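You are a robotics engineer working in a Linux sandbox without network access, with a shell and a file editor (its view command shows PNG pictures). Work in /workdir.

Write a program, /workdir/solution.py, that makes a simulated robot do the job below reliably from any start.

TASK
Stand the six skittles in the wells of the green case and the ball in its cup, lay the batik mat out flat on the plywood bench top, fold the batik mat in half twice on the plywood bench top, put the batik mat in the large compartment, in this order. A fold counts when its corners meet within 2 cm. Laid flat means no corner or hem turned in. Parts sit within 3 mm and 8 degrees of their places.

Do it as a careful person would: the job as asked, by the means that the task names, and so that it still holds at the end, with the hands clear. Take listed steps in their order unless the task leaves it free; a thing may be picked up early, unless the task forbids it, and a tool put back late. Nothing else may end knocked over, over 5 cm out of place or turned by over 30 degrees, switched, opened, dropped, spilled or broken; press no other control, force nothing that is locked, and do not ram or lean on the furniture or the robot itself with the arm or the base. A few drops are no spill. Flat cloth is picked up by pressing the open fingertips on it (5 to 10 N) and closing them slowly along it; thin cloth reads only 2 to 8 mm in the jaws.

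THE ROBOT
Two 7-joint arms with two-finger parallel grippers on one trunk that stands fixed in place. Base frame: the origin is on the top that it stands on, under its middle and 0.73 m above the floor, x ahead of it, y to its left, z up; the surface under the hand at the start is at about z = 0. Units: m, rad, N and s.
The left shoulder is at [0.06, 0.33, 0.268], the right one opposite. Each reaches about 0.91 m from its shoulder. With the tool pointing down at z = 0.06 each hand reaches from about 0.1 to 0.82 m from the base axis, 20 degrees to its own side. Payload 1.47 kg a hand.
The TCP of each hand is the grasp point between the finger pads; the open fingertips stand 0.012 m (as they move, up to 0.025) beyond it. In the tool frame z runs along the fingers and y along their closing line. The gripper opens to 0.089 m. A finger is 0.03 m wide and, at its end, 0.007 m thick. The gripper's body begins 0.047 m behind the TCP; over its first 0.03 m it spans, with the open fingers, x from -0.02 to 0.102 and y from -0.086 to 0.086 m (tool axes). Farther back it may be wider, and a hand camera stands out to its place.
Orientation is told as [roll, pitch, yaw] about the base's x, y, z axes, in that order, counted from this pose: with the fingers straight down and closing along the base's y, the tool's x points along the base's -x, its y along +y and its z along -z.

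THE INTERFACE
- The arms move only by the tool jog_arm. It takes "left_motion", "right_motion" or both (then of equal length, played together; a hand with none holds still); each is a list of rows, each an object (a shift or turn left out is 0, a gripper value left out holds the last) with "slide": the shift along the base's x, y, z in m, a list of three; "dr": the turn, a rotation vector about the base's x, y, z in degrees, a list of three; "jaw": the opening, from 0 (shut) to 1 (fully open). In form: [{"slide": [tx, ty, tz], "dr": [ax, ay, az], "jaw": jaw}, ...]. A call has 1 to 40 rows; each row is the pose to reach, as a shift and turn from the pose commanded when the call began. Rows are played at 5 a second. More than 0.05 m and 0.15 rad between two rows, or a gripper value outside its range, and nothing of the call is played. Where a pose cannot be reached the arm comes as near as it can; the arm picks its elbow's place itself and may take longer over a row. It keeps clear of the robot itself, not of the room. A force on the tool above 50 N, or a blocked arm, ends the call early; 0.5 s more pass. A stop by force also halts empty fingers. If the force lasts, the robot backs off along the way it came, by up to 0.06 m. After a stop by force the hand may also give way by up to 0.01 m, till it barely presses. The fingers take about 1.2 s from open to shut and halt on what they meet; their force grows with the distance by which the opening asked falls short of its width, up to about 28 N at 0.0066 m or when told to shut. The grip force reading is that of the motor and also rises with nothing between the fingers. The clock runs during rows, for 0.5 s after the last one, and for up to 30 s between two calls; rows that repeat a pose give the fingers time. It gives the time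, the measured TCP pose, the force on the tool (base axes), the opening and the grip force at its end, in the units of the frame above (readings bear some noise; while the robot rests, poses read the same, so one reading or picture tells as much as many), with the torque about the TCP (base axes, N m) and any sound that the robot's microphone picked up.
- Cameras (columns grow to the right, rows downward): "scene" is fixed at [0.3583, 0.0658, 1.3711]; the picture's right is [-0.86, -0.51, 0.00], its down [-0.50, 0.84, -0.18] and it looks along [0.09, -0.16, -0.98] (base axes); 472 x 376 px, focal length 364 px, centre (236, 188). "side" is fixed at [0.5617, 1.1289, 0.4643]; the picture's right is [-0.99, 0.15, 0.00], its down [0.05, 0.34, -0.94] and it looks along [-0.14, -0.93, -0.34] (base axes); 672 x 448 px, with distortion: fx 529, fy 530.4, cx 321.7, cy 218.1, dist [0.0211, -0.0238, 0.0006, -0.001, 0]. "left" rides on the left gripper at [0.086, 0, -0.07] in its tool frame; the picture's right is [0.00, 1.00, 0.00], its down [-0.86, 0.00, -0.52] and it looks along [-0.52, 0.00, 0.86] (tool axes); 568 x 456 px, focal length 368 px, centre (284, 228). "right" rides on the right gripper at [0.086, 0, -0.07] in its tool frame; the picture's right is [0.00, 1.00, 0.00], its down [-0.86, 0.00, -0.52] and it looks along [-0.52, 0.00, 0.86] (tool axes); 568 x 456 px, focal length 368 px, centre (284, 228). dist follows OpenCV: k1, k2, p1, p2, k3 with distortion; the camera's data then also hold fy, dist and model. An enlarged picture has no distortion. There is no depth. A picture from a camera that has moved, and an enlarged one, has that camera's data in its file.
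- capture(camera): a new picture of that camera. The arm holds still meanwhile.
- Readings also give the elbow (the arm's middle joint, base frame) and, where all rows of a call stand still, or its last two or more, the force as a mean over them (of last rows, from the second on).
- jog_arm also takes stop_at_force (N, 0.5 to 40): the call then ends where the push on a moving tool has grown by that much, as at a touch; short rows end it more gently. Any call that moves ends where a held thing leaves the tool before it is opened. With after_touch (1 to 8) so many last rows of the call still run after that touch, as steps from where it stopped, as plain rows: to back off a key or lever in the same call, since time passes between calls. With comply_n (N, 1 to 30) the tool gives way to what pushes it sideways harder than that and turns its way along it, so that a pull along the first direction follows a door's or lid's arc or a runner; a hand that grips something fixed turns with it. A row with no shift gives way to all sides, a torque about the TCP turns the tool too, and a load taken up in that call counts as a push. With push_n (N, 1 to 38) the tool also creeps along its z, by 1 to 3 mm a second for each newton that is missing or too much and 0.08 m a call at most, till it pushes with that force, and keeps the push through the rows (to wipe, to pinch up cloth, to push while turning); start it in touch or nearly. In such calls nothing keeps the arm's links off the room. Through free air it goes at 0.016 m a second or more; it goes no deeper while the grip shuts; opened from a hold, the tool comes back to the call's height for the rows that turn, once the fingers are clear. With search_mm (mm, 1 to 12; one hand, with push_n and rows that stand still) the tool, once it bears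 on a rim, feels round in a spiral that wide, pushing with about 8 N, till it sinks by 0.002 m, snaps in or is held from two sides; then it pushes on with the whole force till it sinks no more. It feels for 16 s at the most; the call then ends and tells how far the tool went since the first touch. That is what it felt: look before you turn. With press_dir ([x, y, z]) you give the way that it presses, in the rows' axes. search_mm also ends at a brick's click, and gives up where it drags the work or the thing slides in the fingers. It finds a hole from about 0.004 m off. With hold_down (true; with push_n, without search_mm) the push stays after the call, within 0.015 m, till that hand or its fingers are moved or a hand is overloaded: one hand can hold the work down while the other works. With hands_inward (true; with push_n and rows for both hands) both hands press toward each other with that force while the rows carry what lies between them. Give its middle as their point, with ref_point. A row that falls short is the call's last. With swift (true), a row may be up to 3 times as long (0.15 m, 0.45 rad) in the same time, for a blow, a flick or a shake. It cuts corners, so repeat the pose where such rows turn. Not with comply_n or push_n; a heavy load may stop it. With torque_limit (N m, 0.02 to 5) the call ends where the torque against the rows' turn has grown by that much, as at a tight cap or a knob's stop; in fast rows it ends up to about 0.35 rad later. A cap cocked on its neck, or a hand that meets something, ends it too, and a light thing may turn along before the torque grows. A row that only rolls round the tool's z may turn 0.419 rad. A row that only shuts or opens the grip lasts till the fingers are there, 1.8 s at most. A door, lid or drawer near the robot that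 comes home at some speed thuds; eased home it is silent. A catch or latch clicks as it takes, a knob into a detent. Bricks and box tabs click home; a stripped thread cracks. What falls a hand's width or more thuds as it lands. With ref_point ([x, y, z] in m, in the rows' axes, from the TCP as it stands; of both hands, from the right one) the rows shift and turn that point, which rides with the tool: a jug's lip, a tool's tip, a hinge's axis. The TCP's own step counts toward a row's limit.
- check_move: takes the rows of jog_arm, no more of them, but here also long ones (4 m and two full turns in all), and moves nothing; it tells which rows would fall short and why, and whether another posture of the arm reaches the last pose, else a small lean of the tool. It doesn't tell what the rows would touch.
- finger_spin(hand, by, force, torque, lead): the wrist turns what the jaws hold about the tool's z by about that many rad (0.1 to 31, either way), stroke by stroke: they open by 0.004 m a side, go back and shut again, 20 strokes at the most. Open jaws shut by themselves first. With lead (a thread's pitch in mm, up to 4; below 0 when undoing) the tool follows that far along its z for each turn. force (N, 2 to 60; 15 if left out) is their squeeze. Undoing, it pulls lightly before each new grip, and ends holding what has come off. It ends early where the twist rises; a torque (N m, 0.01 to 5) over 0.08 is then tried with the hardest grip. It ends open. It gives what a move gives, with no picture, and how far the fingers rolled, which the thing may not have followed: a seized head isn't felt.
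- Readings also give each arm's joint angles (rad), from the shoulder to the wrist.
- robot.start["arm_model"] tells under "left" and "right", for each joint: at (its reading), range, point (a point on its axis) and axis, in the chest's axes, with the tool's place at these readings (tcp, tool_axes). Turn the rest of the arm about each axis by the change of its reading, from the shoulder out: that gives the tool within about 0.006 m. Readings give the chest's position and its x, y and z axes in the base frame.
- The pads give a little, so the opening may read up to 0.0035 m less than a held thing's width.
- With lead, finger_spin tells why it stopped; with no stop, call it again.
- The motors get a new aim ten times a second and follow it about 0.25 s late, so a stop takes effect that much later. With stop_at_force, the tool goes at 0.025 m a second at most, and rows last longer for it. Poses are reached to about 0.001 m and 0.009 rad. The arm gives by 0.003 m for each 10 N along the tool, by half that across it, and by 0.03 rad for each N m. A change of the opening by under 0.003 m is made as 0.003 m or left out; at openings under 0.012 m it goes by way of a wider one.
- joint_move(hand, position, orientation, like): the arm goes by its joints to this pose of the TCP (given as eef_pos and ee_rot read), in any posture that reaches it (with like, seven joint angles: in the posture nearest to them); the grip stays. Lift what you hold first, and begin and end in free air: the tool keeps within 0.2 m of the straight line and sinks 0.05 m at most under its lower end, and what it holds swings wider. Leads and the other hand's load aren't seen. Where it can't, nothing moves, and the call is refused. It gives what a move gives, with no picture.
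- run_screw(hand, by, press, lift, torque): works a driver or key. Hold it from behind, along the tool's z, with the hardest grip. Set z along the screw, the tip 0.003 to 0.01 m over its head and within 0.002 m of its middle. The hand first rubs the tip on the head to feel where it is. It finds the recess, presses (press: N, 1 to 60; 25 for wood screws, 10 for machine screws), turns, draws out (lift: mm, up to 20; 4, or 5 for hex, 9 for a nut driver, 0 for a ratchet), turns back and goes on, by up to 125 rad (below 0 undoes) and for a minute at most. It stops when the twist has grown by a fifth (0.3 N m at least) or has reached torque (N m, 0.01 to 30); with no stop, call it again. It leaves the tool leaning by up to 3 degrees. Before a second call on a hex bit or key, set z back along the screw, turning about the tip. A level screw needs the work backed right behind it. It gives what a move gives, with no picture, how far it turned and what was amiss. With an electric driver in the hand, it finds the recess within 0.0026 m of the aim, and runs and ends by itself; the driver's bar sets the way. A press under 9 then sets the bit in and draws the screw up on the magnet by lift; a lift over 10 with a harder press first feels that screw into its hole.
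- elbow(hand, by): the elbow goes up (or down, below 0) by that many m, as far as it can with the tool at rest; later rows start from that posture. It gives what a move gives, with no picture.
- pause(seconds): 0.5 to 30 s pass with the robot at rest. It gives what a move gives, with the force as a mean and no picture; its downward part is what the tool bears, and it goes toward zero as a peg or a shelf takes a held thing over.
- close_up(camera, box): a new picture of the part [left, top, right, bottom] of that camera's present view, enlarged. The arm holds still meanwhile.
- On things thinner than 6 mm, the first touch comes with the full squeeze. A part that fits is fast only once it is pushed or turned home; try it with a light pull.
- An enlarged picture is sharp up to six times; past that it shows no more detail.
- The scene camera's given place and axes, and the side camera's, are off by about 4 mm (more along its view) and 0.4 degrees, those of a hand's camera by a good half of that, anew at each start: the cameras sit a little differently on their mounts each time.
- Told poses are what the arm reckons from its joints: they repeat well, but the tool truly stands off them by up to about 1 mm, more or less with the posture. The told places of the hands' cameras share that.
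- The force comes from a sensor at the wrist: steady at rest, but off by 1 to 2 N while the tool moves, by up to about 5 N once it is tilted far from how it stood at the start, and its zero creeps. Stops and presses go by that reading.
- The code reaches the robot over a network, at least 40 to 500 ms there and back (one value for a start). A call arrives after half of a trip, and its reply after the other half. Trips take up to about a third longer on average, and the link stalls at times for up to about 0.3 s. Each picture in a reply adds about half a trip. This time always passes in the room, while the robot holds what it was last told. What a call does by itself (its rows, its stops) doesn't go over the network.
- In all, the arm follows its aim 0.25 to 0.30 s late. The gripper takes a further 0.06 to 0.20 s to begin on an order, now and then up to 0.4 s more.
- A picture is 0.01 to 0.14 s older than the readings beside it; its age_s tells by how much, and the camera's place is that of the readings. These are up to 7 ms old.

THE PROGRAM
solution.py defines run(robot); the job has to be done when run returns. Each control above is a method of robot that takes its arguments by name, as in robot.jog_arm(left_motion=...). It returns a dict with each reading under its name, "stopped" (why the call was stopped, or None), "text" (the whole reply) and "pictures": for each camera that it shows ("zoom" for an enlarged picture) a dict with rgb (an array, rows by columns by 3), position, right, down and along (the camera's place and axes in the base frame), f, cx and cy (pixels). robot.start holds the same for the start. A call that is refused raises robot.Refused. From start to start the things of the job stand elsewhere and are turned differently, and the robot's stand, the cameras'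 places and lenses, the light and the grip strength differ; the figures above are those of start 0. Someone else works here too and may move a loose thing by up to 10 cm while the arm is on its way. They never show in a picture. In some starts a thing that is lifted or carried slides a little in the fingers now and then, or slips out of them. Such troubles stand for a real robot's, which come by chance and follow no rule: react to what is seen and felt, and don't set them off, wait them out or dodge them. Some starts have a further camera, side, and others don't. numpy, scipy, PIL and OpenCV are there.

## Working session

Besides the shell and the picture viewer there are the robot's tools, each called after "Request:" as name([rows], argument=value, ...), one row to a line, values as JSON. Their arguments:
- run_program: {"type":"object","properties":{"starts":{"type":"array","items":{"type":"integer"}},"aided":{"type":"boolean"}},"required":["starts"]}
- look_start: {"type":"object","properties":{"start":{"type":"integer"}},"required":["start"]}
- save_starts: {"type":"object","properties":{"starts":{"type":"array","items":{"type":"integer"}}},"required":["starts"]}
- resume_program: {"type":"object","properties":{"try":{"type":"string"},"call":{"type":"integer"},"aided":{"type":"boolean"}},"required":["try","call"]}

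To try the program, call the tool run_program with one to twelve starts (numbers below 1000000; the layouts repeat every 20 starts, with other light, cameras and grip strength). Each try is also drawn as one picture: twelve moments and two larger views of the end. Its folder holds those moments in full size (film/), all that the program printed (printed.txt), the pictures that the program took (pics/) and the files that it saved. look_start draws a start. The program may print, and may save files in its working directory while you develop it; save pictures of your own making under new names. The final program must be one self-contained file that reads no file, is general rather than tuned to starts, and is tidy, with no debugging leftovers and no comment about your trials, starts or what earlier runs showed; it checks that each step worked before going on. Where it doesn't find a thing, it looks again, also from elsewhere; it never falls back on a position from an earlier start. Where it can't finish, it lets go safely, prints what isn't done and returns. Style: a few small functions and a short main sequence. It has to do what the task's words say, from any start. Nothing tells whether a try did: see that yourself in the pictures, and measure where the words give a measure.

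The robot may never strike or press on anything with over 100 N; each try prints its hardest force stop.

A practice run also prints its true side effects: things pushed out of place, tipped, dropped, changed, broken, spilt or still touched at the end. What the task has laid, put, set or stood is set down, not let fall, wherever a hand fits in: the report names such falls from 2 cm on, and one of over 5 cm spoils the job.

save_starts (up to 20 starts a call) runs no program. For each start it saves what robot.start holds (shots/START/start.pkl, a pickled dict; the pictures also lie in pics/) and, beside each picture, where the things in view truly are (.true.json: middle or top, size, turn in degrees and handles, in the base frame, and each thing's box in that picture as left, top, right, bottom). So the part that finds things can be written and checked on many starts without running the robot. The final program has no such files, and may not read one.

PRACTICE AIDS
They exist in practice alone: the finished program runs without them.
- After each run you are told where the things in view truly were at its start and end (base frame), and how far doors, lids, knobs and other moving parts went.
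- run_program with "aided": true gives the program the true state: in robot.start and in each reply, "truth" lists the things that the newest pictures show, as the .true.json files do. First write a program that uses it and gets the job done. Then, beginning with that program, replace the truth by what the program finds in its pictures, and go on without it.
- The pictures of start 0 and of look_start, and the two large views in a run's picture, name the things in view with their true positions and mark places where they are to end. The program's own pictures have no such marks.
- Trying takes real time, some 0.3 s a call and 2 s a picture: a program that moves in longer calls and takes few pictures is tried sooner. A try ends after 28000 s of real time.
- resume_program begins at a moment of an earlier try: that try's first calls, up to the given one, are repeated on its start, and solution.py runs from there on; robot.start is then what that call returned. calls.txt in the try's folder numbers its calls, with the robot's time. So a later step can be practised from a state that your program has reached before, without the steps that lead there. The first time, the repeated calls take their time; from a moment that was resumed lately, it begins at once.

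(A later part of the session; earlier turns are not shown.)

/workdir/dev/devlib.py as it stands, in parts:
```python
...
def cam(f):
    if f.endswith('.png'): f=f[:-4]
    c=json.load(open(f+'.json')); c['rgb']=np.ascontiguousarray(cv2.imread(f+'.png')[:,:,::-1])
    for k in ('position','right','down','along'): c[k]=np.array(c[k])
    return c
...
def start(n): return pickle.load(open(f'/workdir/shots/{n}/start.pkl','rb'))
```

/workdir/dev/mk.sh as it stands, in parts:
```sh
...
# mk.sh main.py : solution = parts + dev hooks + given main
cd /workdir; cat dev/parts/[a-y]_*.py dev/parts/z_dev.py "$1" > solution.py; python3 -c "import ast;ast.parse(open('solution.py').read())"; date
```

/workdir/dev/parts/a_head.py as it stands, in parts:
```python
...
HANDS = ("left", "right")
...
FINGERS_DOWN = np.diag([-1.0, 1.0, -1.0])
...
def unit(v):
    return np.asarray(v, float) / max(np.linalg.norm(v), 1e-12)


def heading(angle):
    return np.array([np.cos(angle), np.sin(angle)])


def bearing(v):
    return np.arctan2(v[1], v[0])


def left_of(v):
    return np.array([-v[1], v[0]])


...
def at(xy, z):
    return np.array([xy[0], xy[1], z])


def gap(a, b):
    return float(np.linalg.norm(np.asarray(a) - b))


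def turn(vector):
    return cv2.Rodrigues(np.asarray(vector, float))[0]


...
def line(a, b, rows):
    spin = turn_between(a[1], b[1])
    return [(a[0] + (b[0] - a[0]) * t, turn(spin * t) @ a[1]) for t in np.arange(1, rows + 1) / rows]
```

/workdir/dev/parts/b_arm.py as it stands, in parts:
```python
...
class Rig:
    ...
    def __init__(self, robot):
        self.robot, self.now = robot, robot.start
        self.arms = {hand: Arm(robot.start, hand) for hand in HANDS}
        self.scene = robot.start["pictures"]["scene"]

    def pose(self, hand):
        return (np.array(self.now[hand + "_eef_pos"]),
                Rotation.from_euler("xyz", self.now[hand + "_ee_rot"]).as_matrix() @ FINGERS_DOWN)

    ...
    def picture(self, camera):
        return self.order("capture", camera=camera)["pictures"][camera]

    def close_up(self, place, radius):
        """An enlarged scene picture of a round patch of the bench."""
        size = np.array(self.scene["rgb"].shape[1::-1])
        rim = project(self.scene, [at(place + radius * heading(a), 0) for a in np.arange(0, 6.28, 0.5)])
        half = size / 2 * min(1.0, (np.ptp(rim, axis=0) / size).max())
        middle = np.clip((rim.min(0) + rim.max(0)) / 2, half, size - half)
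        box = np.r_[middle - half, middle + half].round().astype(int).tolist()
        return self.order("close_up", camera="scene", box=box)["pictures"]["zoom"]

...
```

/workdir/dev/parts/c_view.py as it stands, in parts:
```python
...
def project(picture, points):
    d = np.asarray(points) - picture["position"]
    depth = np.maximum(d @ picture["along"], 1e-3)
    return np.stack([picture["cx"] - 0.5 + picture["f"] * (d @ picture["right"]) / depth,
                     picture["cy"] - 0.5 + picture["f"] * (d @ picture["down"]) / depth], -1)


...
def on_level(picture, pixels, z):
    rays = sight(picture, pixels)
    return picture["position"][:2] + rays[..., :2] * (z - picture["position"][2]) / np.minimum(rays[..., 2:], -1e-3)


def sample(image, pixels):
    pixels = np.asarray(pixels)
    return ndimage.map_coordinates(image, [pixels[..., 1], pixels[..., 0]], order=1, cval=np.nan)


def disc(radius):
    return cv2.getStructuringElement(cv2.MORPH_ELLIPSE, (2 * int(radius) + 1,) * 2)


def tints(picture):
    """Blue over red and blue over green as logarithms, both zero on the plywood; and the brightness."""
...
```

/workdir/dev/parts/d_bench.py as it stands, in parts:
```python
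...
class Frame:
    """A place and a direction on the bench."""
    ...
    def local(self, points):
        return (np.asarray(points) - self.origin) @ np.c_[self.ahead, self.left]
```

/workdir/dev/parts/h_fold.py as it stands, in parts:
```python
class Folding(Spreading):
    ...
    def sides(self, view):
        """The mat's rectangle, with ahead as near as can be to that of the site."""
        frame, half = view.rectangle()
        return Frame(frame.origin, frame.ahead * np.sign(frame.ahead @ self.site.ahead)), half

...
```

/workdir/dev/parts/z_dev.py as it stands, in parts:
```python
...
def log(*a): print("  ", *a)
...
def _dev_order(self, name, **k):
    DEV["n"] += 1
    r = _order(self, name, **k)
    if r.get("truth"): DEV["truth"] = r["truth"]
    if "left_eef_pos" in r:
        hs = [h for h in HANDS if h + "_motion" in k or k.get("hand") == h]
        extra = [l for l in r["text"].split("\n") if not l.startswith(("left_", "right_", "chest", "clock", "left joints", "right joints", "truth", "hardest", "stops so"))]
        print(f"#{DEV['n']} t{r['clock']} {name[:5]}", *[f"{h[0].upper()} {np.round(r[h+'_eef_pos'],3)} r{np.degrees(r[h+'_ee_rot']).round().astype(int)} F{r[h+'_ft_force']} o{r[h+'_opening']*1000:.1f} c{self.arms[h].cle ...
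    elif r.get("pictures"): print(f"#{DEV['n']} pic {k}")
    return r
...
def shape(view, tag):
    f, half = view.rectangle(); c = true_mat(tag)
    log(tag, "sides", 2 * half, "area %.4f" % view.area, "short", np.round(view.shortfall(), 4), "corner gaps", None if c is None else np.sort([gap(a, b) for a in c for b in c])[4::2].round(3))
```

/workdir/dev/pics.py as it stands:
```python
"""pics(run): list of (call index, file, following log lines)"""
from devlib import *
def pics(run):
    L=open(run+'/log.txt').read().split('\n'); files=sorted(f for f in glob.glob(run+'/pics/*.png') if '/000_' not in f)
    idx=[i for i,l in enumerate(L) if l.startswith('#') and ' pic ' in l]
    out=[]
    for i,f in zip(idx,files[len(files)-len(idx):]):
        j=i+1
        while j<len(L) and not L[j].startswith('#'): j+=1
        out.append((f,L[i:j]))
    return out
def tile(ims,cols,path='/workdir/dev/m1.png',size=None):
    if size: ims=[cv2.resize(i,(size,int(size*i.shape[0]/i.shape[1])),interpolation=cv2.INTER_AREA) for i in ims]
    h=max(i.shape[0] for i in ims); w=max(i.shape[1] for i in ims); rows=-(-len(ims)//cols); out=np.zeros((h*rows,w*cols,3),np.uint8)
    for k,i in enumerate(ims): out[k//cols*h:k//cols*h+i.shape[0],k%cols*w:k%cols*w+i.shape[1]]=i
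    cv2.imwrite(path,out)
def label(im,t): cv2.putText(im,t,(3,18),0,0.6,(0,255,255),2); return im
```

View /workdir/dev/m1.png

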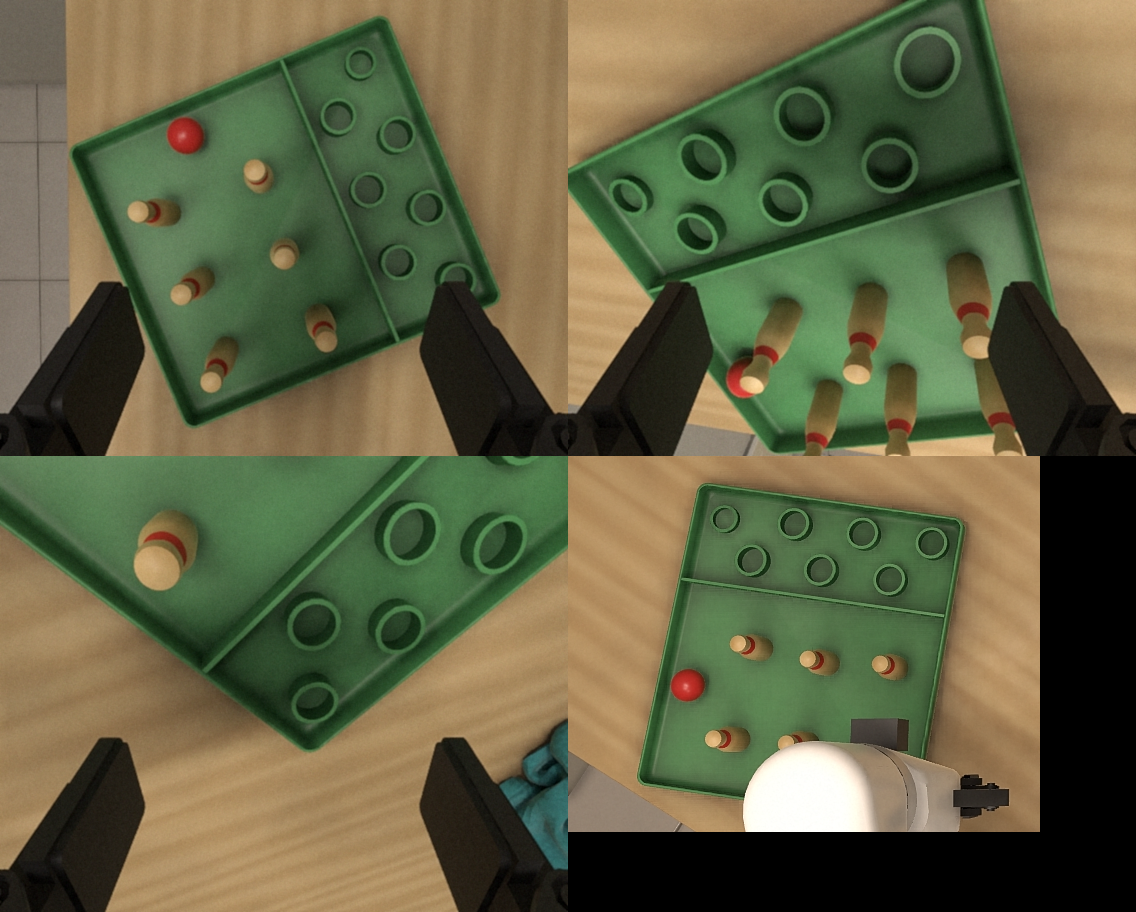

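```bash
cd /workdir/dev; cat > t.py <<'E'
from pics import *
ims=[]
for f in ['002_start0/pics/020_zoom','003_start0/pics/009_left']:
    c=cam('/workdir/runs/'+f); print(f,c['position'],c['along'],c['f'],c['rgb'].shape); ims.append(c['rgb'][:,:,::-1].copy())
ims[1]=cv2.resize(ims[1][220:456,140:460],None,fx=2,fy=2,interpolation=cv2.INTER_CUBIC)
tile(ims,2)
E
python3 t.py
```

```text
002_start0/pics/020_zoom [0.5617 1.1289 0.4643] [-0.142  -0.9283 -0.3435] 1788.9 (448, 672, 3)
003_start0/pics/009_left [0.707  0.0085 0.2136] [ 0.1476  0.4718 -0.8693] 368.1 (456, 568, 3)
```

View /workdir/dev/m1.png

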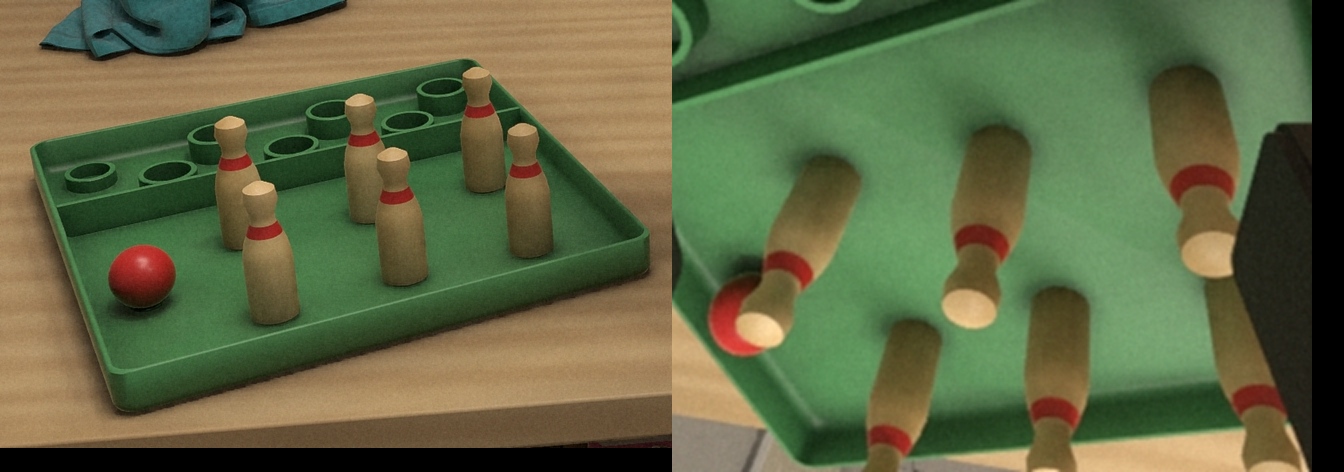

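```bash
cd /workdir/dev; cat > fitcase.py <<'E'
from pics import *
P=[cam('/workdir/runs/003_start0/pics/%03d_left'%i) for i in (4,6,9,12)]
def shifted(c,d):
    A=np.c_[c['right'],c['down'],c['along']]; R=A@turn(d[3:6]); e=dict(c); e['position']=c['position']+A@d[:3]; e['right'],e['down'],e['along']=R.T; return e
G=[]
for c in P:
    u,v,l=tints(c); g=cv2.GaussianBlur(np.log(c['rgb'][...,1].astype(np.float32)+8),(0,0),0.6)
    green=cv2.erode(((u>0.2)&(v<0.3*u)&(l>15)).astype(np.uint8),disc(1)); G.append((g,green.astype(np.float32)))
a=np.arange(0,6.28,0.15); circ=np.c_[np.cos(a),np.sin(a)]
# measure bright band edges along radial profiles, then least squares
rings=np.array([(-0.105,-0.120),(-0.035,-0.120),(0.035,-0.120),(-0.07,-0.078),(0,-0.078),(0.07,-0.078),(0.105,-0.116)])
def world(pose,xy,z): F=Frame(pose[:2],heading(pose[2])); return np.c_[F.origin+xy@np.array([F.ahead,F.left]),np.full(len(xy),z)]
def unpack(x): return x[:3],x[3:9],x[9:23].reshape(7,2),x[23:]
def score(x,blur=0):
    pose,d,R,(r,z,rc,zc,hx,hy,dy)=unpack(x); s=0
    for c,(g,green) in zip(P,G):
        e=shifted(c,d)
        for k in range(7):
            rr,zz=(r,z) if k<6 else (rc,zc)
            p=[project(e,world(pose,R[k]+(rr+o)*circ,zz)) for o in (-.0028,-.0007,.0007,.0028)]; v=[sample(g,q) for q in p]
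            s+=np.nansum(np.clip(v[1]+v[2]-v[0]-v[3],-.6,.9)*sample(green,p[1]))
        t=np.linspace(-.9,.9,50)[:,None]
        for o,w,n in ((np.array([hx,0]),np.array([0,hy]),(1,0)),(np.array([-hx,0]),np.array([0,hy]),(-1,0)),(np.array([0,hy]),np.array([hx,0]),(0,1)),(np.array([0,-hy]),np.array([hx,0]),(0,-1)),(np.array([0,dy]),np.array([hx,0]),(0,1))):
            pass
    return -s
x=np.r_[0.752,0.179,np.radians(23),np.zeros(6),rings.ravel(),0.0148,0.018,0.0125,0.013,0.134,0.149,-0.05]
sc=np.r_[1,1,10,1,1,1,3,3,3,np.ones(14),np.ones(7)]*1e-3
def opt(x,idx):
    def f(y): z=x.copy(); z[idx]+=y*sc[idx]; return score(z)
    r=optimize.minimize(f,np.zeros(len(idx)),method='Powell',options=dict(xtol=1e-2,ftol=1e-4,maxiter=6)); z=x.copy(); z[idx]+=r.x*sc[idx]; print(r.fun); return z
x=opt(x,[0,1,2,3,4]); x=opt(x,list(range(9,27))); x=opt(x,[0,1,3,4,5,6,7,8,23,24,25,26]); x=opt(x,list(range(3,27)))
for t in unpack(x): print(t*1000)
np.save('casefit.npy',x)
pose,d,R,(r,z,rc,zc,hx,hy,dy)=unpack(x); ims=[]
for c in P:
    e=shifted(c,d); im=cv2.resize(c['rgb'][:,:,::-1],None,fx=1.5,fy=1.5)
    pts=[world(pose,R[k]+(r if k<6 else rc)*circ[::2],z if k<6 else zc) for k in range(7)]
    t=np.linspace(-1,1,20); o=np.ones(20)
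    pts+=[world(pose,np.c_[A,B],0.024) for A,B in ((t*.135,o*.15),(t*.135,-o*.15),(o*.135,t*.15),(-o*.135,t*.15),(t*.135,o*dy))]
    for q in project(e,np.vstack(pts)): cv2.circle(im,tuple(((q+.5)*1.5-.5).round().astype(int).tolist()),1,(255,0,255),-1)
    ims.append(im)
tile(ims,2)
E
time python3 fitcase.py
```

```text
-351.56375
-433.83463
-454.49933
-463.11945
[756.9785 177.7017 397.77  ]
[ 0.0784 -0.8629 -6.159  -5.2224  1.2307 -1.2192]
[[-105.8214 -120.5372]
 [ -35.5378 -120.5241]
 [  35.028  -120.5441]
 [ -70.5768  -78.1989]
 [  -0.3408  -78.1435]
 [  70.1852  -77.9595]
 [ 107.7505 -116.4766]]
[ 14.3638  22.6279  12.4408  15.5602 134.     149.     -50.    ]
real	0m14.261s
user	0m14.329s
sys	0m0.115s
```

View /workdir/dev/m1.png

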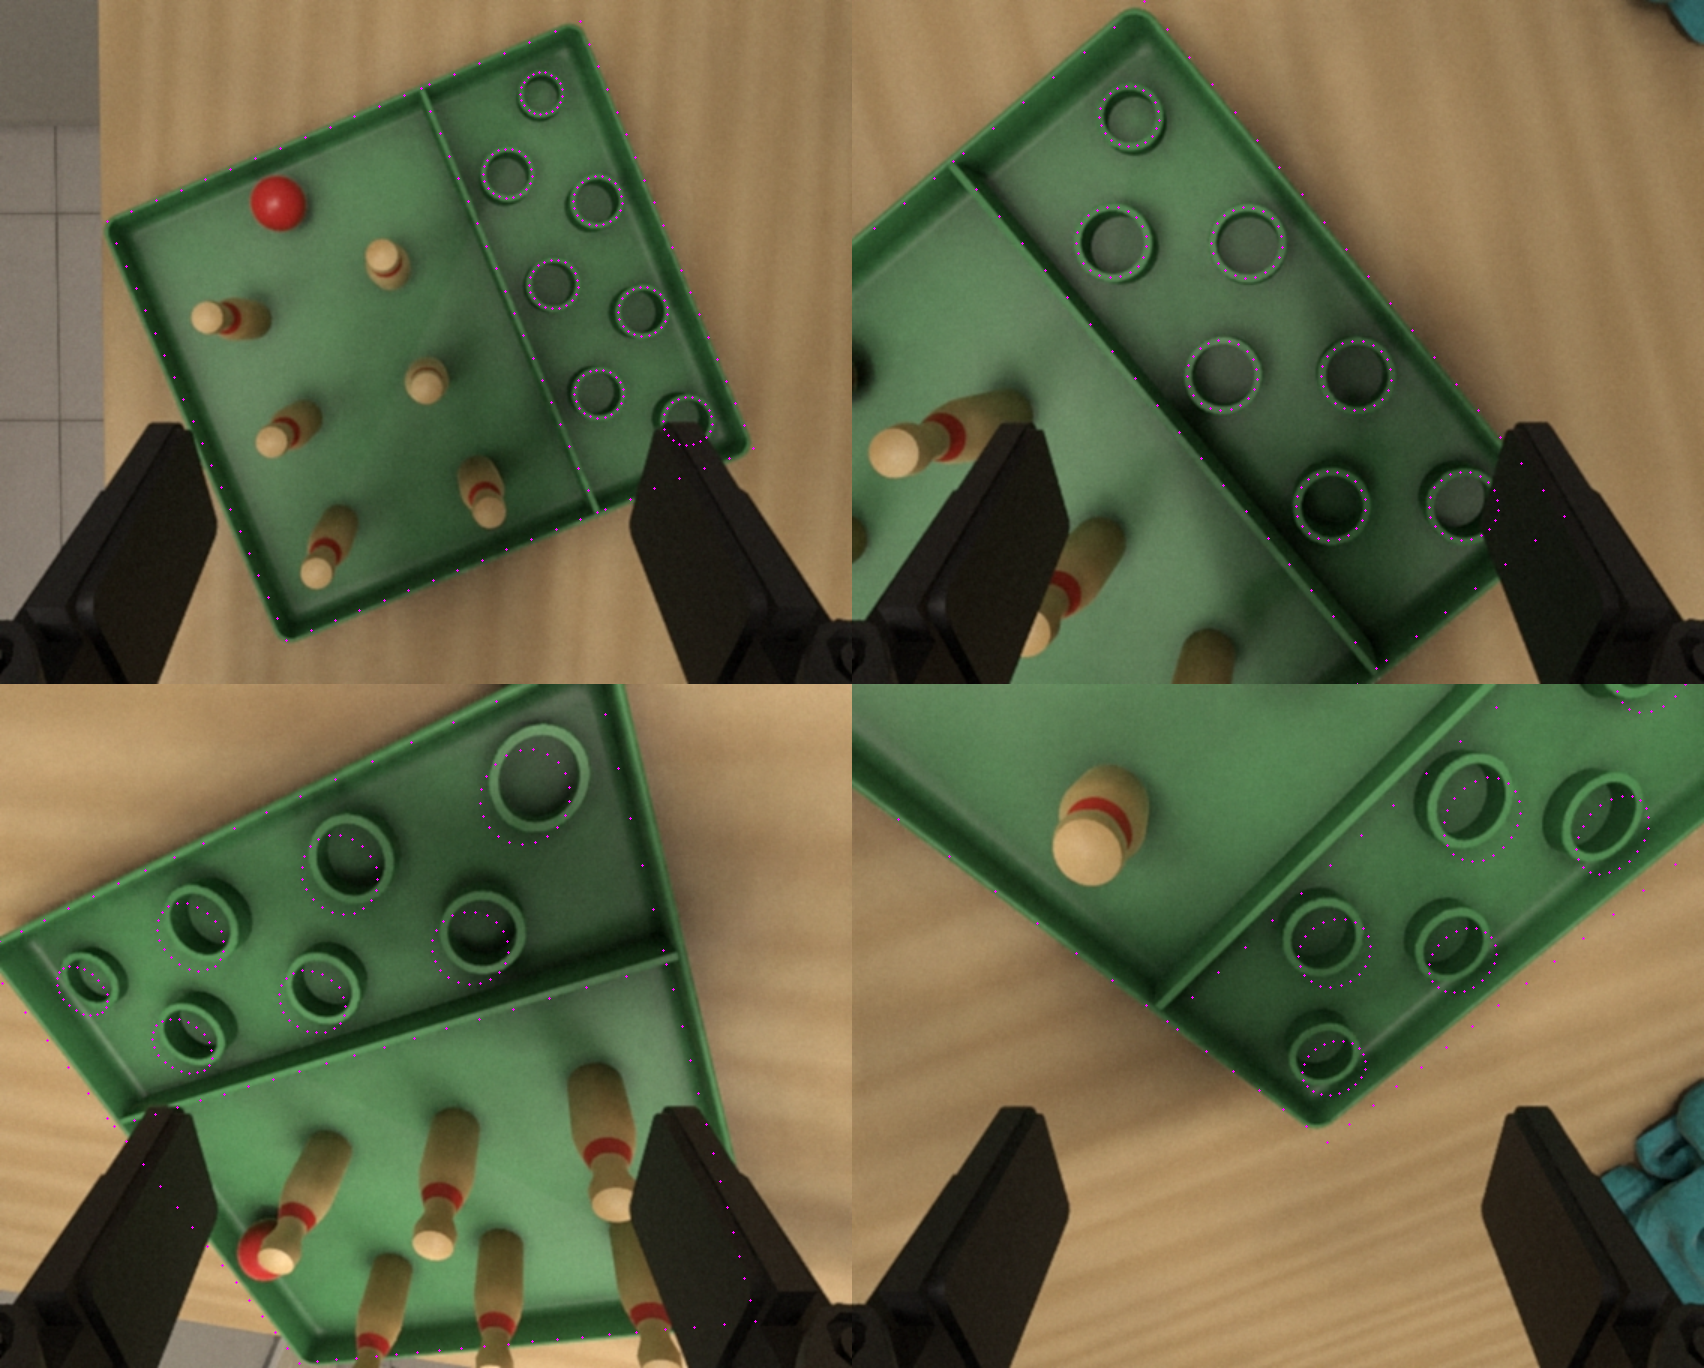

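```bash
cd /workdir/dev; cat > fitcase.py <<'E'
from pics import *
P=[cam('/workdir/runs/003_start0/pics/%03d_left'%i) for i in (4,6,9,12)]
def shifted(c,d):
    A=np.c_[c['right'],c['down'],c['along']]; R=A@turn(d[3:6]); e=dict(c); e['position']=c['position']+A@d[:3]; e['right'],e['down'],e['along']=R.T; return e
def ridges(c):
    rgb=cv2.GaussianBlur(c['rgb'].astype(np.float32),(0,0),0.7); px=c['f']/c['position'][2]*0.001
    u,v,l=tints(c); green=((u>0.2)&(v<0.3*u))
    g=np.log(rgb[...,1]+8); g[~green]=0
    return np.clip(cv2.morphologyEx(g,cv2.MORPH_TOPHAT,disc(3*px+0.5)),0,0.25),px
RG=[ridges(c) for c in P]
a=np.arange(0,6.28,0.15); circ=np.c_[np.cos(a),np.sin(a)]
rings=np.array([(-0.105,-0.120),(-0.035,-0.120),(0.035,-0.120),(-0.07,-0.078),(0,-0.078),(0.07,-0.078),(0.105,-0.116)])
def world(pose,p): F=Frame(pose[:2],heading(pose[2])); return np.c_[F.origin+p[:,:2]@np.array([F.ahead,F.left]),p[:,2]]
def unpack(x): return x[:3],x[3:9],x[9:23].reshape(7,2),x[23:]
def model(x):
    pose,d,R,(r,z,rc,zc,hx,hy,dy,zd)=unpack(x); t=np.linspace(-.9,.9,50); o=np.ones(50)
    pts=[np.c_[R[k]+(r if k<6 else rc)*circ,np.full(len(a),z if k<6 else zc)] for k in range(7)]
    pts+=[np.c_[A,B,o*Z] for A,B,Z in ((t*hx,o*hy,.024),(t*hx,-o*hy,.024),(o*hx,t*hy,.024),(-o*hx,t*hy,.024),(t*hx,o*dy,zd))]
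    return world(pose,np.vstack(pts))
def score(x,B): M=model(x); return -sum(np.nansum(sample(b,project(shifted(c,x[3:9]),M))) for c,b in zip(P,B))
x=np.r_[0.752,0.179,np.radians(23),np.zeros(6),rings.ravel(),0.0145,0.018,0.0125,0.012,0.1337,0.1487,-0.05,0.024]
sc=np.r_[1,1,5,1,1,1,4,4,4,np.ones(14),np.ones(8)]*1e-3
def opt(x,idx,s):
    B=[cv2.GaussianBlur(r,(0,0),s*px) for r,px in RG]
    def f(y): z=x.copy(); z[idx]+=y*sc[idx]; return score(z,B)
    r=optimize.minimize(f,np.zeros(len(idx)),method='BFGS',options=dict(eps=0.05,maxiter=60)); z=x.copy(); z[idx]+=r.x*sc[idx]; print(r.fun); return z
x=opt(x,list(range(9)),3);x=opt(x,list(range(9)),1.5); x=opt(x,list(range(9))+[24,26,29,30],1); x=opt(x,list(range(31)),0.7)
for t in unpack(x): print(t*1000)
np.save('casefit.npy',x); ims=[]
for c,(r,px) in zip(P,RG):
    im=c['rgb'][:,:,::-1].copy(); im[...,2]=np.maximum(im[...,2],(r*800).astype(np.uint8))
    for q in project(shifted(c,x[3:9]),model(x)[::2]): cv2.circle(im,tuple(q.round().astype(int).tolist()),1,(255,0,0),-1)
    ims.append(im)
tile(ims,2)
E
time python3 fitcase.py
```

```text
-179.02237
-265.85696
-324.05566
-381.80127
[751.1798 179.7396 401.8983]
[ 0.5335  3.1512  0.908  -7.1449  0.3191 -3.371 ]
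[[-104.2286 -121.6532]
 [ -34.9171 -121.6503]
 [  34.4373 -121.675 ]
 [ -69.583   -79.7538]
 [  -0.2168  -79.8229]
 [  69.1919  -80.0063]
 [ 105.354  -117.3512]]
[ 14.1707  19.2285  12.2903  14.7514 132.4888 147.5847 -51.3361  24.7652]
real	0m2.921s
user	0m2.957s
sys	0m0.122s
```

View /workdir/dev/m1.png

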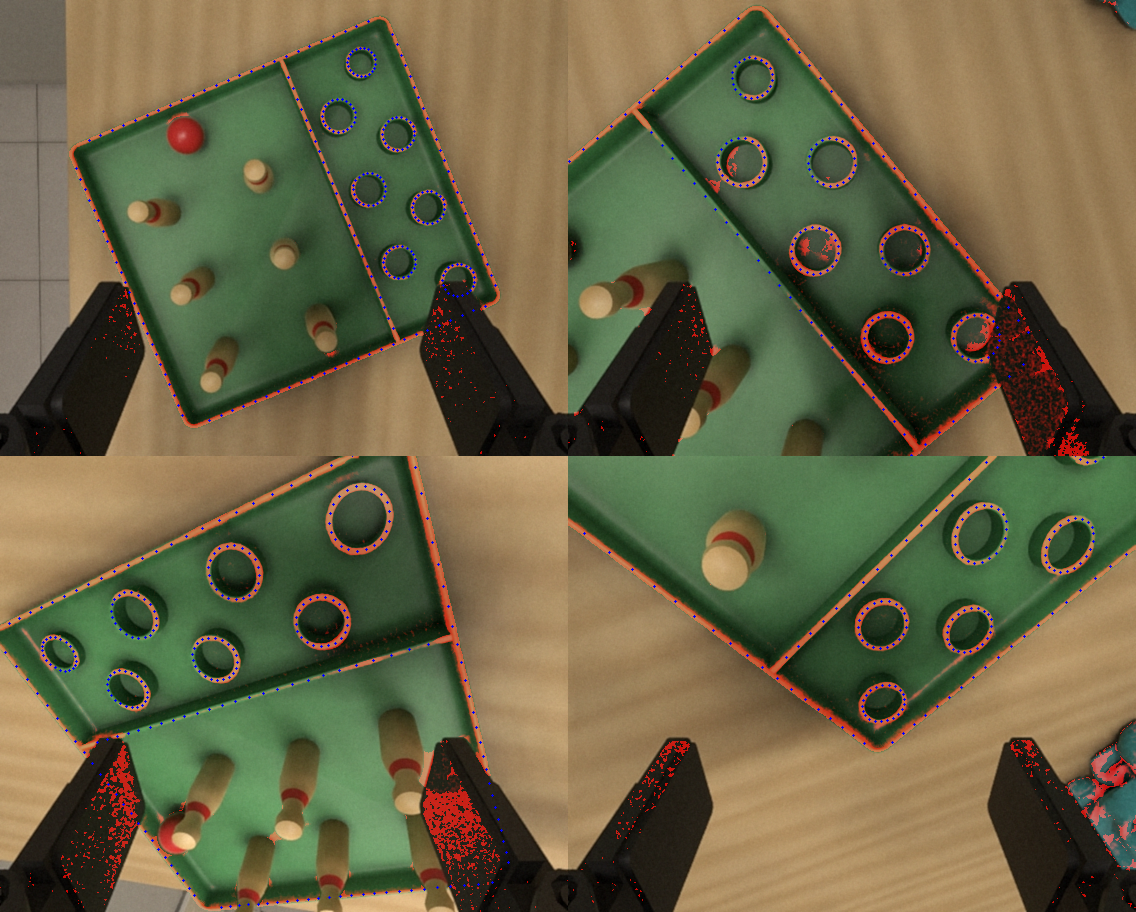

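```bash
cd /workdir/dev; sed -i 's/x=opt(x,list(range(9))+\[24,26,29,30\],1); x=opt(x,list(range(31)),0.7)/x[27:29]=0.1335,0.1485; x=opt(x,list(range(9))+[24,26,29],1); x=opt(x,list(range(27))+[29],0.7); x=opt(x,list(range(27))+[29],0.5)/' fitcase.py; python3 fitcase.py; cat > t.py <<'E'
from pics import *
c=cam('/workdir/runs/002_start0/pics/020_zoom')
# rectify the nearest skittle on a vertical plane facing the camera
ims=[]
for p in ((0.762,0.286),(0.701,0.255),(0.636,0.234)):
    p=np.array(p); d=unit(p-c['position'][:2]); s=left_of(d); print(np.degrees(np.arctan2(c['position'][2]-0.04,gap(p,c['position'][:2]))))
    a,z=np.meshgrid(np.arange(-0.025,0.025,0.000125),np.arange(0.095,-0.015,-0.000125))
    px=project(c,np.stack([p[0]-a*s[0],p[1]-a*s[1],z],-1)).astype(np.float32)
    im=cv2.remap(c['rgb'][:,:,::-1],px,None,cv2.INTER_CUBIC)
    for k in range(0,880,40): cv2.line(im,(0,k),(400,k),(255,255,255),1) if k%80==0 else cv2.line(im,(0,k),(20,k),(255,255,255),1)
    for k in range(0,400,40): cv2.line(im,(k,0),(k,15),(255,255,255),1)
    ims.append(im)
tile(ims,3)
E
python3 t.py
```

```text
-179.02237
-265.85696
-326.5012
-379.4099
-394.614
[751.2938 180.2677 401.0031]
[ 1.007   2.7127 -0.6341 -8.0409 -1.9705 -3.0076]
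[[-104.9837 -122.4136]
 [ -35.0923 -122.4684]
 [  34.937  -122.4259]
 [ -70.0407  -80.425 ]
 [  -0.0128  -80.3139]
 [  69.9259  -80.3972]
 [ 106.3219 -118.2946]]
[ 14.3114  18.9443  12.2772  14.1956 133.5    148.5    -51.6933  24.    ]
26.092998021202042
25.6163923417054
25.290988191940183
```

View /workdir/dev/m1.png

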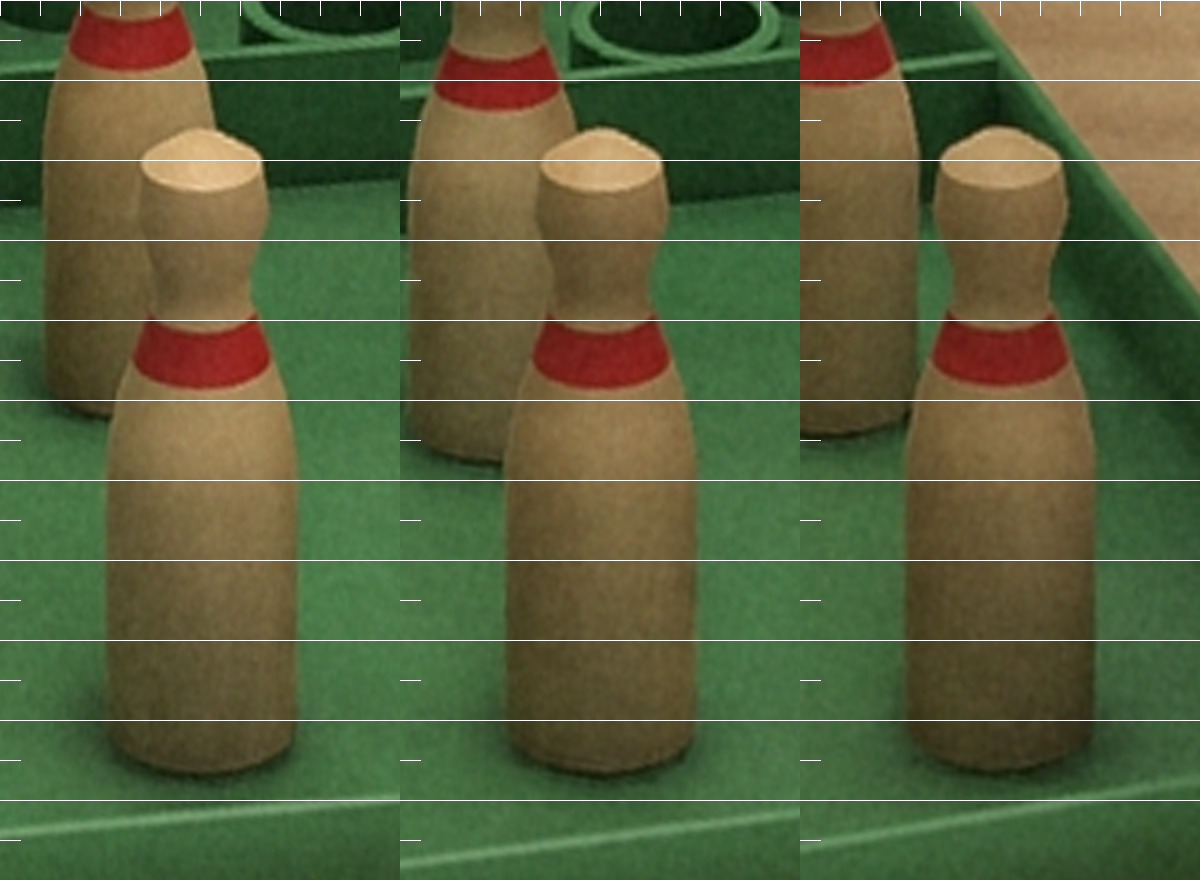

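```bash
cd /workdir/dev; grep -n "zoom\|side\|close" ../runs/003_start0/calls.txt | head -20; cat > t.py <<'E'
from pics import *
ims=[cam('/workdir/runs/003_start0/pics/'+f)['rgb'][:,:,::-1].copy() for f in ('020_zoom','023_zoom')]
tile(ims,2)
for n in range(0,20,3):
    s=start(n)
    for h in HANDS:
        p=s['pictures'][h]; R=Rotation.from_euler('xyz',s[h+'_ee_rot']).as_matrix()@FINGERS_DOWN
        print(n,h,(p['position']-s[h+'_eef_pos'])@R,p['along']@R,p['f'],p['rgb'].shape)
E
python3 t.py
```

```text
16:16 28.0 s close_up
18:18 33.8 s close_up
0 left [ 0.0853  0.0001 -0.0696] [-0.5168  0.0004  0.8562] 368.1 (456, 568, 3)
0 right [ 0.0855 -0.0003 -0.0717] [-0.5175  0.0006  0.8558] 368.1 (456, 568, 3)
3 left [ 0.0853 -0.     -0.07  ] [-0.5164  0.0002  0.8564] 368.1 (456, 568, 3)
3 right [ 0.0854 -0.0002 -0.0715] [-0.5163 -0.0004  0.8564] 368.1 (456, 568, 3)
6 left [ 0.0851 -0.0001 -0.0694] [-0.5165 -0.0017  0.8563] 368.1 (456, 568, 3)
6 right [ 0.0855 -0.0006 -0.0723] [-0.5166 -0.0018  0.8562] 368.1 (456, 568, 3)
9 left [ 0.0863 -0.0005 -0.0695] [-0.5159 -0.0005  0.8567] 368.1 (456, 568, 3)
9 right [ 0.0859  0.0004 -0.072 ] [-0.5161  0.0001  0.8565] 368.1 (456, 568, 3)
12 left [ 0.0847 -0.0008 -0.069 ] [-0.5174  0.001   0.8558] 368.1 (456, 568, 3)
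12 right [ 0.086  -0.0003 -0.0723] [-0.5168  0.0001  0.8561] 368.1 (456, 568, 3)
15 left [ 0.0868 -0.0003 -0.0693] [-0.5162  0.0022  0.8564] 368.1 (456, 568, 3)
15 right [ 0.086   0.0005 -0.0722] [-0.5174  0.0015  0.8558] 368.1 (456, 568, 3)
18 left [ 0.0844  0.     -0.0696] [-0.5168  0.0009  0.8561] 368.1 (456, 568, 3)
18 right [ 0.0854 -0.0006 -0.0717] [-0.5183  0.0002  0.8552] 368.1 (456, 568, 3)
```

View /workdir/dev/m1.png

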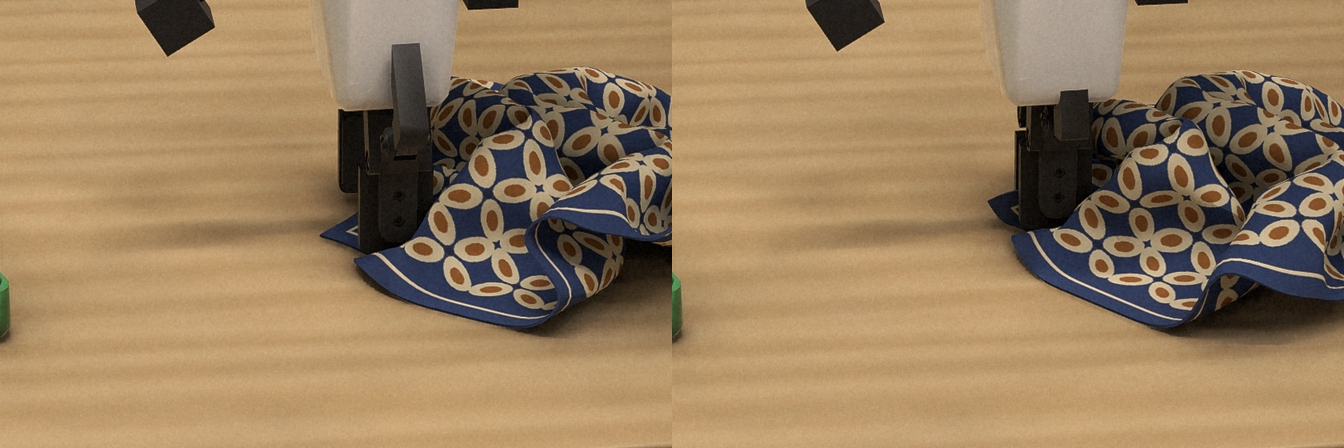

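```bash
cd /workdir/dev; python3 - <<'E'
import re
s=open('parts/c_view.py').read()
s=s.replace('''def sample(image, pixels):''','''def remount(picture, error):
    """A picture with its camera shifted and turned, both in the camera's own axes."""
    axes = np.c_[picture["right"], picture["down"], picture["along"]]
    right, down, along = (axes @ turn(error[3:])).T
    return dict(picture, position=picture["position"] + axes @ error[:3], right=right, down=down, along=along)


def climb(score, start, steps):
    """The nearby parameters with the highest score."""
    simplex = np.vstack([np.zeros(len(start)), np.eye(len(start))])
    best = optimize.minimize(lambda x: -score(start + x * steps), simplex[0], method="Nelder-Mead",
                             options={"initial_simplex": simplex, "xatol": 0.03, "adaptive": len(start) > 4})
    return start + best.x * steps


def sample(image, pixels):''')
open('parts/c_view.py','w').write(s)
s=open('parts/b_arm.py').read()
s=s.replace('''        self.scene = robot.start["pictures"]["scene"]
''','''        self.scene = robot.start["pictures"]["scene"]
        self.errors = dict.fromkeys((*HANDS, "scene"), np.zeros(6))
''')
s=s.replace('''        return self.order("capture", camera=camera)["pictures"][camera]''','''        return remount(self.order("capture", camera=camera)["pictures"][camera], self.errors[camera])''')
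s=s.replace('''        return self.order("close_up", camera="scene", box=box)["pictures"]["zoom"]''','''        return remount(self.order("close_up", camera="scene", box=box)["pictures"]["zoom"], self.errors["scene"])''')
open('parts/b_arm.py','w').write(s)
s=open('parts/d_bench.py').read()
s+='''
    def world(self, points):
        """Points in space, given as ahead, left and height."""
        return np.c_[self.origin + points[:, :2] @ [self.ahead, self.left], points[:, 2]]

    def moved(self, change):
        return Frame(self.origin + change[:2], heading(bearing(self.ahead) + change[2]))
'''
open('parts/d_bench.py','w').write(s)
s=open('parts/z_dev.py').read()
s=s.replace('k.get("hand") == h]','k.get("hand") == h]',1)
open('parts/z_dev.py','w').write(s)
E
cat > parts/e1_caseview.py <<'E'


# ---------------------------------------------------------------- seeing the case

FLOOR_Z, WELL_Z, CUP_Z, RIM_Z = 0.004, 0.019, 0.014, 0.024
WELLS = np.array([(-0.105, -0.1224), (-0.07, -0.0804), (-0.035, -0.1224), (0, -0.0804), (0.035, -0.1224), (0.07, -0.0804)])
CUP, COMPARTMENT = np.array([0.1063, -0.1183]), np.array([0, 0.049])
HALF_CASE, DIVIDER = np.array([0.1335, 0.1485]), -0.0517
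BALL_RADIUS = 0.016
CIRCLE = heading(np.linspace(0, 2 * np.pi, 48, endpoint=False)).T


def rail(a, b):
    return np.linspace(at(a, RIM_Z), at(b, RIM_Z), 60)


def hoop(middle, radius, z):
    return np.c_[middle + radius * CIRCLE, np.full(len(CIRCLE), z)]


CORNERS = HALF_CASE * [(1, 1), (-1, 1), (-1, -1), (1, -1)]
WALLS = np.vstack([*map(rail, CORNERS, np.roll(CORNERS, 1, 0)), rail((-HALF_CASE[0], DIVIDER), (HALF_CASE[0], DIVIDER))])
RIDGES = np.vstack([WALLS, hoop(CUP, 0.0123, CUP_Z), *(hoop(well, 0.0143, WELL_Z) for well in WELLS)])


class Shape:
    """A turned part: its radius at each height over its foot, and where the fingers take it."""

    def __init__(self, heights, radii, grip):
        self.heights = np.arange(0, heights[-1], 0.002)
        self.radii, self.grip = np.interp(self.heights, heights, radii), grip

    def skin(self, extra=0.0):
        return np.vstack([hoop(0, radius + extra, z) for z, radius in zip(self.heights, self.radii)])

    def outline(self, eye):
        """Pairs of points just outside and inside the outline that is seen from eye."""
        outer, inner = self.skin(0.001), self.skin(-0.001)
        shares = (self.heights - eye[2]) / (outer[:, 2:] - eye[2])
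        rays = eye[:2] + shares[..., None] * (outer[:, None, :2] - eye[:2])
        clear = (np.linalg.norm(rays, axis=2) - self.radii).min(1) > 0.0008
        return outer[clear], inner[clear]


SKITTLE = Shape((0, 0.002, 0.032, 0.039, 0.046, 0.052, 0.056, 0.065, 0.071, 0.074),
                (0.0115, 0.012, 0.012, 0.011, 0.0087, 0.0067, 0.006, 0.0083, 0.0075, 0.002), 0.065)
BALL = Shape(BALL_RADIUS * (1 - np.cos(np.linspace(0, np.pi, 30))), BALL_RADIUS * np.sin(np.linspace(0, np.pi, 30)), BALL_RADIUS)
BAND_Z = 0.049


class CaseView:
    """The case and its parts in one picture."""

    def __init__(self, picture):
        self.picture = picture
        self.scale = picture["f"] / picture["position"][2]
        u, v, light = tints(picture)
        self.green = np.clip((u - v - 0.2) / 0.3, 0, 1) * (v < 0.2)
        self.red = np.clip((v - u - 0.3) / 0.6, 0, 1) * (v > -0.1) * (u < -0.25)
        self.warm = np.clip((0.45 + v - u) / 0.3, 0, 1) * (u < 0.35)
        shade = np.log(cv2.GaussianBlur(picture["rgb"][..., 1].astype(np.float32), (0, 0), 0.7) + 8)
        shade *= cv2.medianBlur(self.green.astype(np.float32), 3) > 0.4
        self.ridges = np.clip(cv2.morphologyEx(shade, cv2.MORPH_TOPHAT, disc(0.003 * self.scale + 0.5)) / 0.2, 0, 1)

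    def soft(self, image, blur):
        return cv2.GaussianBlur(image.astype(np.float32), (0, 0), blur * self.scale)

    def read(self, image, points, error=None):
        return sample(image, project(self.picture if error is None else remount(self.picture, error), points))

    def blobs(self, mask, z):
        """The places and areas of the patches of a mask, the largest first."""
        _, _, stats, middles = cv2.connectedComponentsWithStats(mask.astype(np.uint8))
        order = 1 + np.argsort(-stats[1:, 4])
        return [(on_level(self.picture, middles[i], z), stats[i, 4] / self.scale ** 2) for i in order]

    def rough_case(self):
        """The case's outline as a frame, still turned by any number of right angles; or None."""
        mask = cv2.morphologyEx((self.green > 0.6).astype(np.uint8), cv2.MORPH_OPEN, disc(1))
        outlines = cv2.findContours(mask, cv2.RETR_EXTERNAL, cv2.CHAIN_APPROX_SIMPLE)[0]
        outline = max(outlines, key=cv2.contourArea, default=None)
        if outline is None or cv2.contourArea(cv2.convexHull(outline)) < 0.04 * self.scale ** 2:
            return None
        middle, _, angle = cv2.minAreaRect(np.float32(on_level(self.picture, outline[:, 0], RIM_Z) * 1000))
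        return Frame(np.array(middle) / 1000, heading(np.radians(angle)))

    def fit_case(self, guesses):
        """The case's frame near the best of the guesses, or None if its ridges aren't there."""
        def match(image, case):
            return np.nansum(self.read(image, case.world(RIDGES)))
        image = self.soft(self.ridges, 0.0025)
        shifts = np.arange(-0.016, 0.017, 0.004)
        case = max((guess.moved((x, y, 0)) for guess in guesses for x in shifts for y in shifts), key=lambda c: match(image, c))
        for blur in (0.0025, 0.0008):
            image = self.soft(self.ridges, blur)
            case = case.moved(climb(lambda x: match(image, case.moved(x)), np.zeros(3), blur * np.array([1, 1, 8])))
        ridges, green = (self.read(image, case.world(RIDGES)) for image in (self.ridges, self.green))
        self.quality = np.nansum(ridges) / max(np.nansum(green), 80)
        return case if self.quality > 0.4 else None

    def fit_part(self, shape, foot):
        """Where an upright part has its foot, near the given place and at its height; and how well it shows."""
        colour = self.red if shape is BALL else self.warm
        for blur in (0.003, 0.001):
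            outer, inner = shape.outline(self.picture["position"] - foot)
            part, ground = self.soft(colour, blur), self.soft(1 - colour if shape is BALL else self.green, blur)
            def match(place, part=part, ground=ground):
                shift = at(place, foot[2])
                return np.nansum(self.read(part, inner + shift) * self.read(ground, outer + shift)) / len(inner)
            foot = at(climb(match, foot[:2], blur), foot[2])
        return foot, match(foot[:2])


def calibrate(views, case):
    """The case's frame and the error in a hand camera's mounting that fit pictures from several sides."""
    x = np.zeros(9)
    for blur in (0.003, 0.0015, 0.0008):
        images = [view.soft(view.ridges, blur) for view in views]
        def match(x):
            points = case.moved(x[:3]).world(RIDGES)
            return sum(np.nansum(view.read(image, points, x[3:])) for view, image in zip(views, images))
        x = climb(match, x, blur * np.array([1, 1, 5, 1, 1, 1, 3, 3, 3]))
    return case.moved(x[:3]), x[3:]
E
cat > t.py <<'E'
from pics import *
import time
V=[CaseView(cam('/workdir/runs/003_start0/pics/%03d_left'%i)) for i in (4,6,9,12)]
t=time.time(); z=CaseView(cam('/workdir/runs/002_start0/pics/019_zoom')); r=z.rough_case(); c=z.fit_case([r.moved((0,0,k*np.pi/2)) for k in range(4)]); print(c.origin,np.degrees(bearing(c.ahead)),z.quality,time.time()-t)
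for p,a in z.blobs(z.red>0.3,0.053): 
    f,s=z.fit_part(BALL if a>4e-4 else SKITTLE,at(p,FLOOR_Z)); print(c.local(p),a*1e6,c.local(f[:2]),s)
for v in V: k=v.fit_case([c]); print(k.origin,np.degrees(bearing(k.ahead)),v.quality)
k=V[0].fit_case([c]); t=time.time()
for vs in (V,V[1:],[V[0],V[2],V[3]]):
    k2,e=calibrate(vs,k); print(k2.origin,np.degrees(bearing(k2.ahead)),e*1000,time.time()-t)
for v in V:
    v.picture=remount(v.picture,e); k=v.fit_case([c]); print(k.origin,np.degrees(bearing(k.ahead)),v.quality)
    for p in [(-0.09,0.005),(-0.022,0.01),(0.046,0.005),(-0.085,0.095),(-0.017,0.09),(0.051,0.095)]:
        f,s=v.fit_part(SKITTLE,at(k(*p)+0.003,FLOOR_Z)); print('    ',(k.local(f[:2])-p)*1000,round(s,2))
for n in range(20):
    z=CaseView(start(n)['pictures']['scene']); r=z.rough_case(); T=json.load(open(f'/workdir/shots/{n}/pics/000_scene.true.json'))['things'][0]
    print(n, r and (r.origin-T['centre'][:2])*1000, end='; ')
E
python3 t.py
```

```text
Traceback (most recent call last):
  File "/workdir/dev/t.py", line 3, in <module>
    V=[CaseView(cam('/workdir/runs/003_start0/pics/%03d_left'%i)) for i in (4,6,9,12)]
       ^^^^^^^^
NameError: name 'CaseView' is not defined. Did you mean: 'MatView'?
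```

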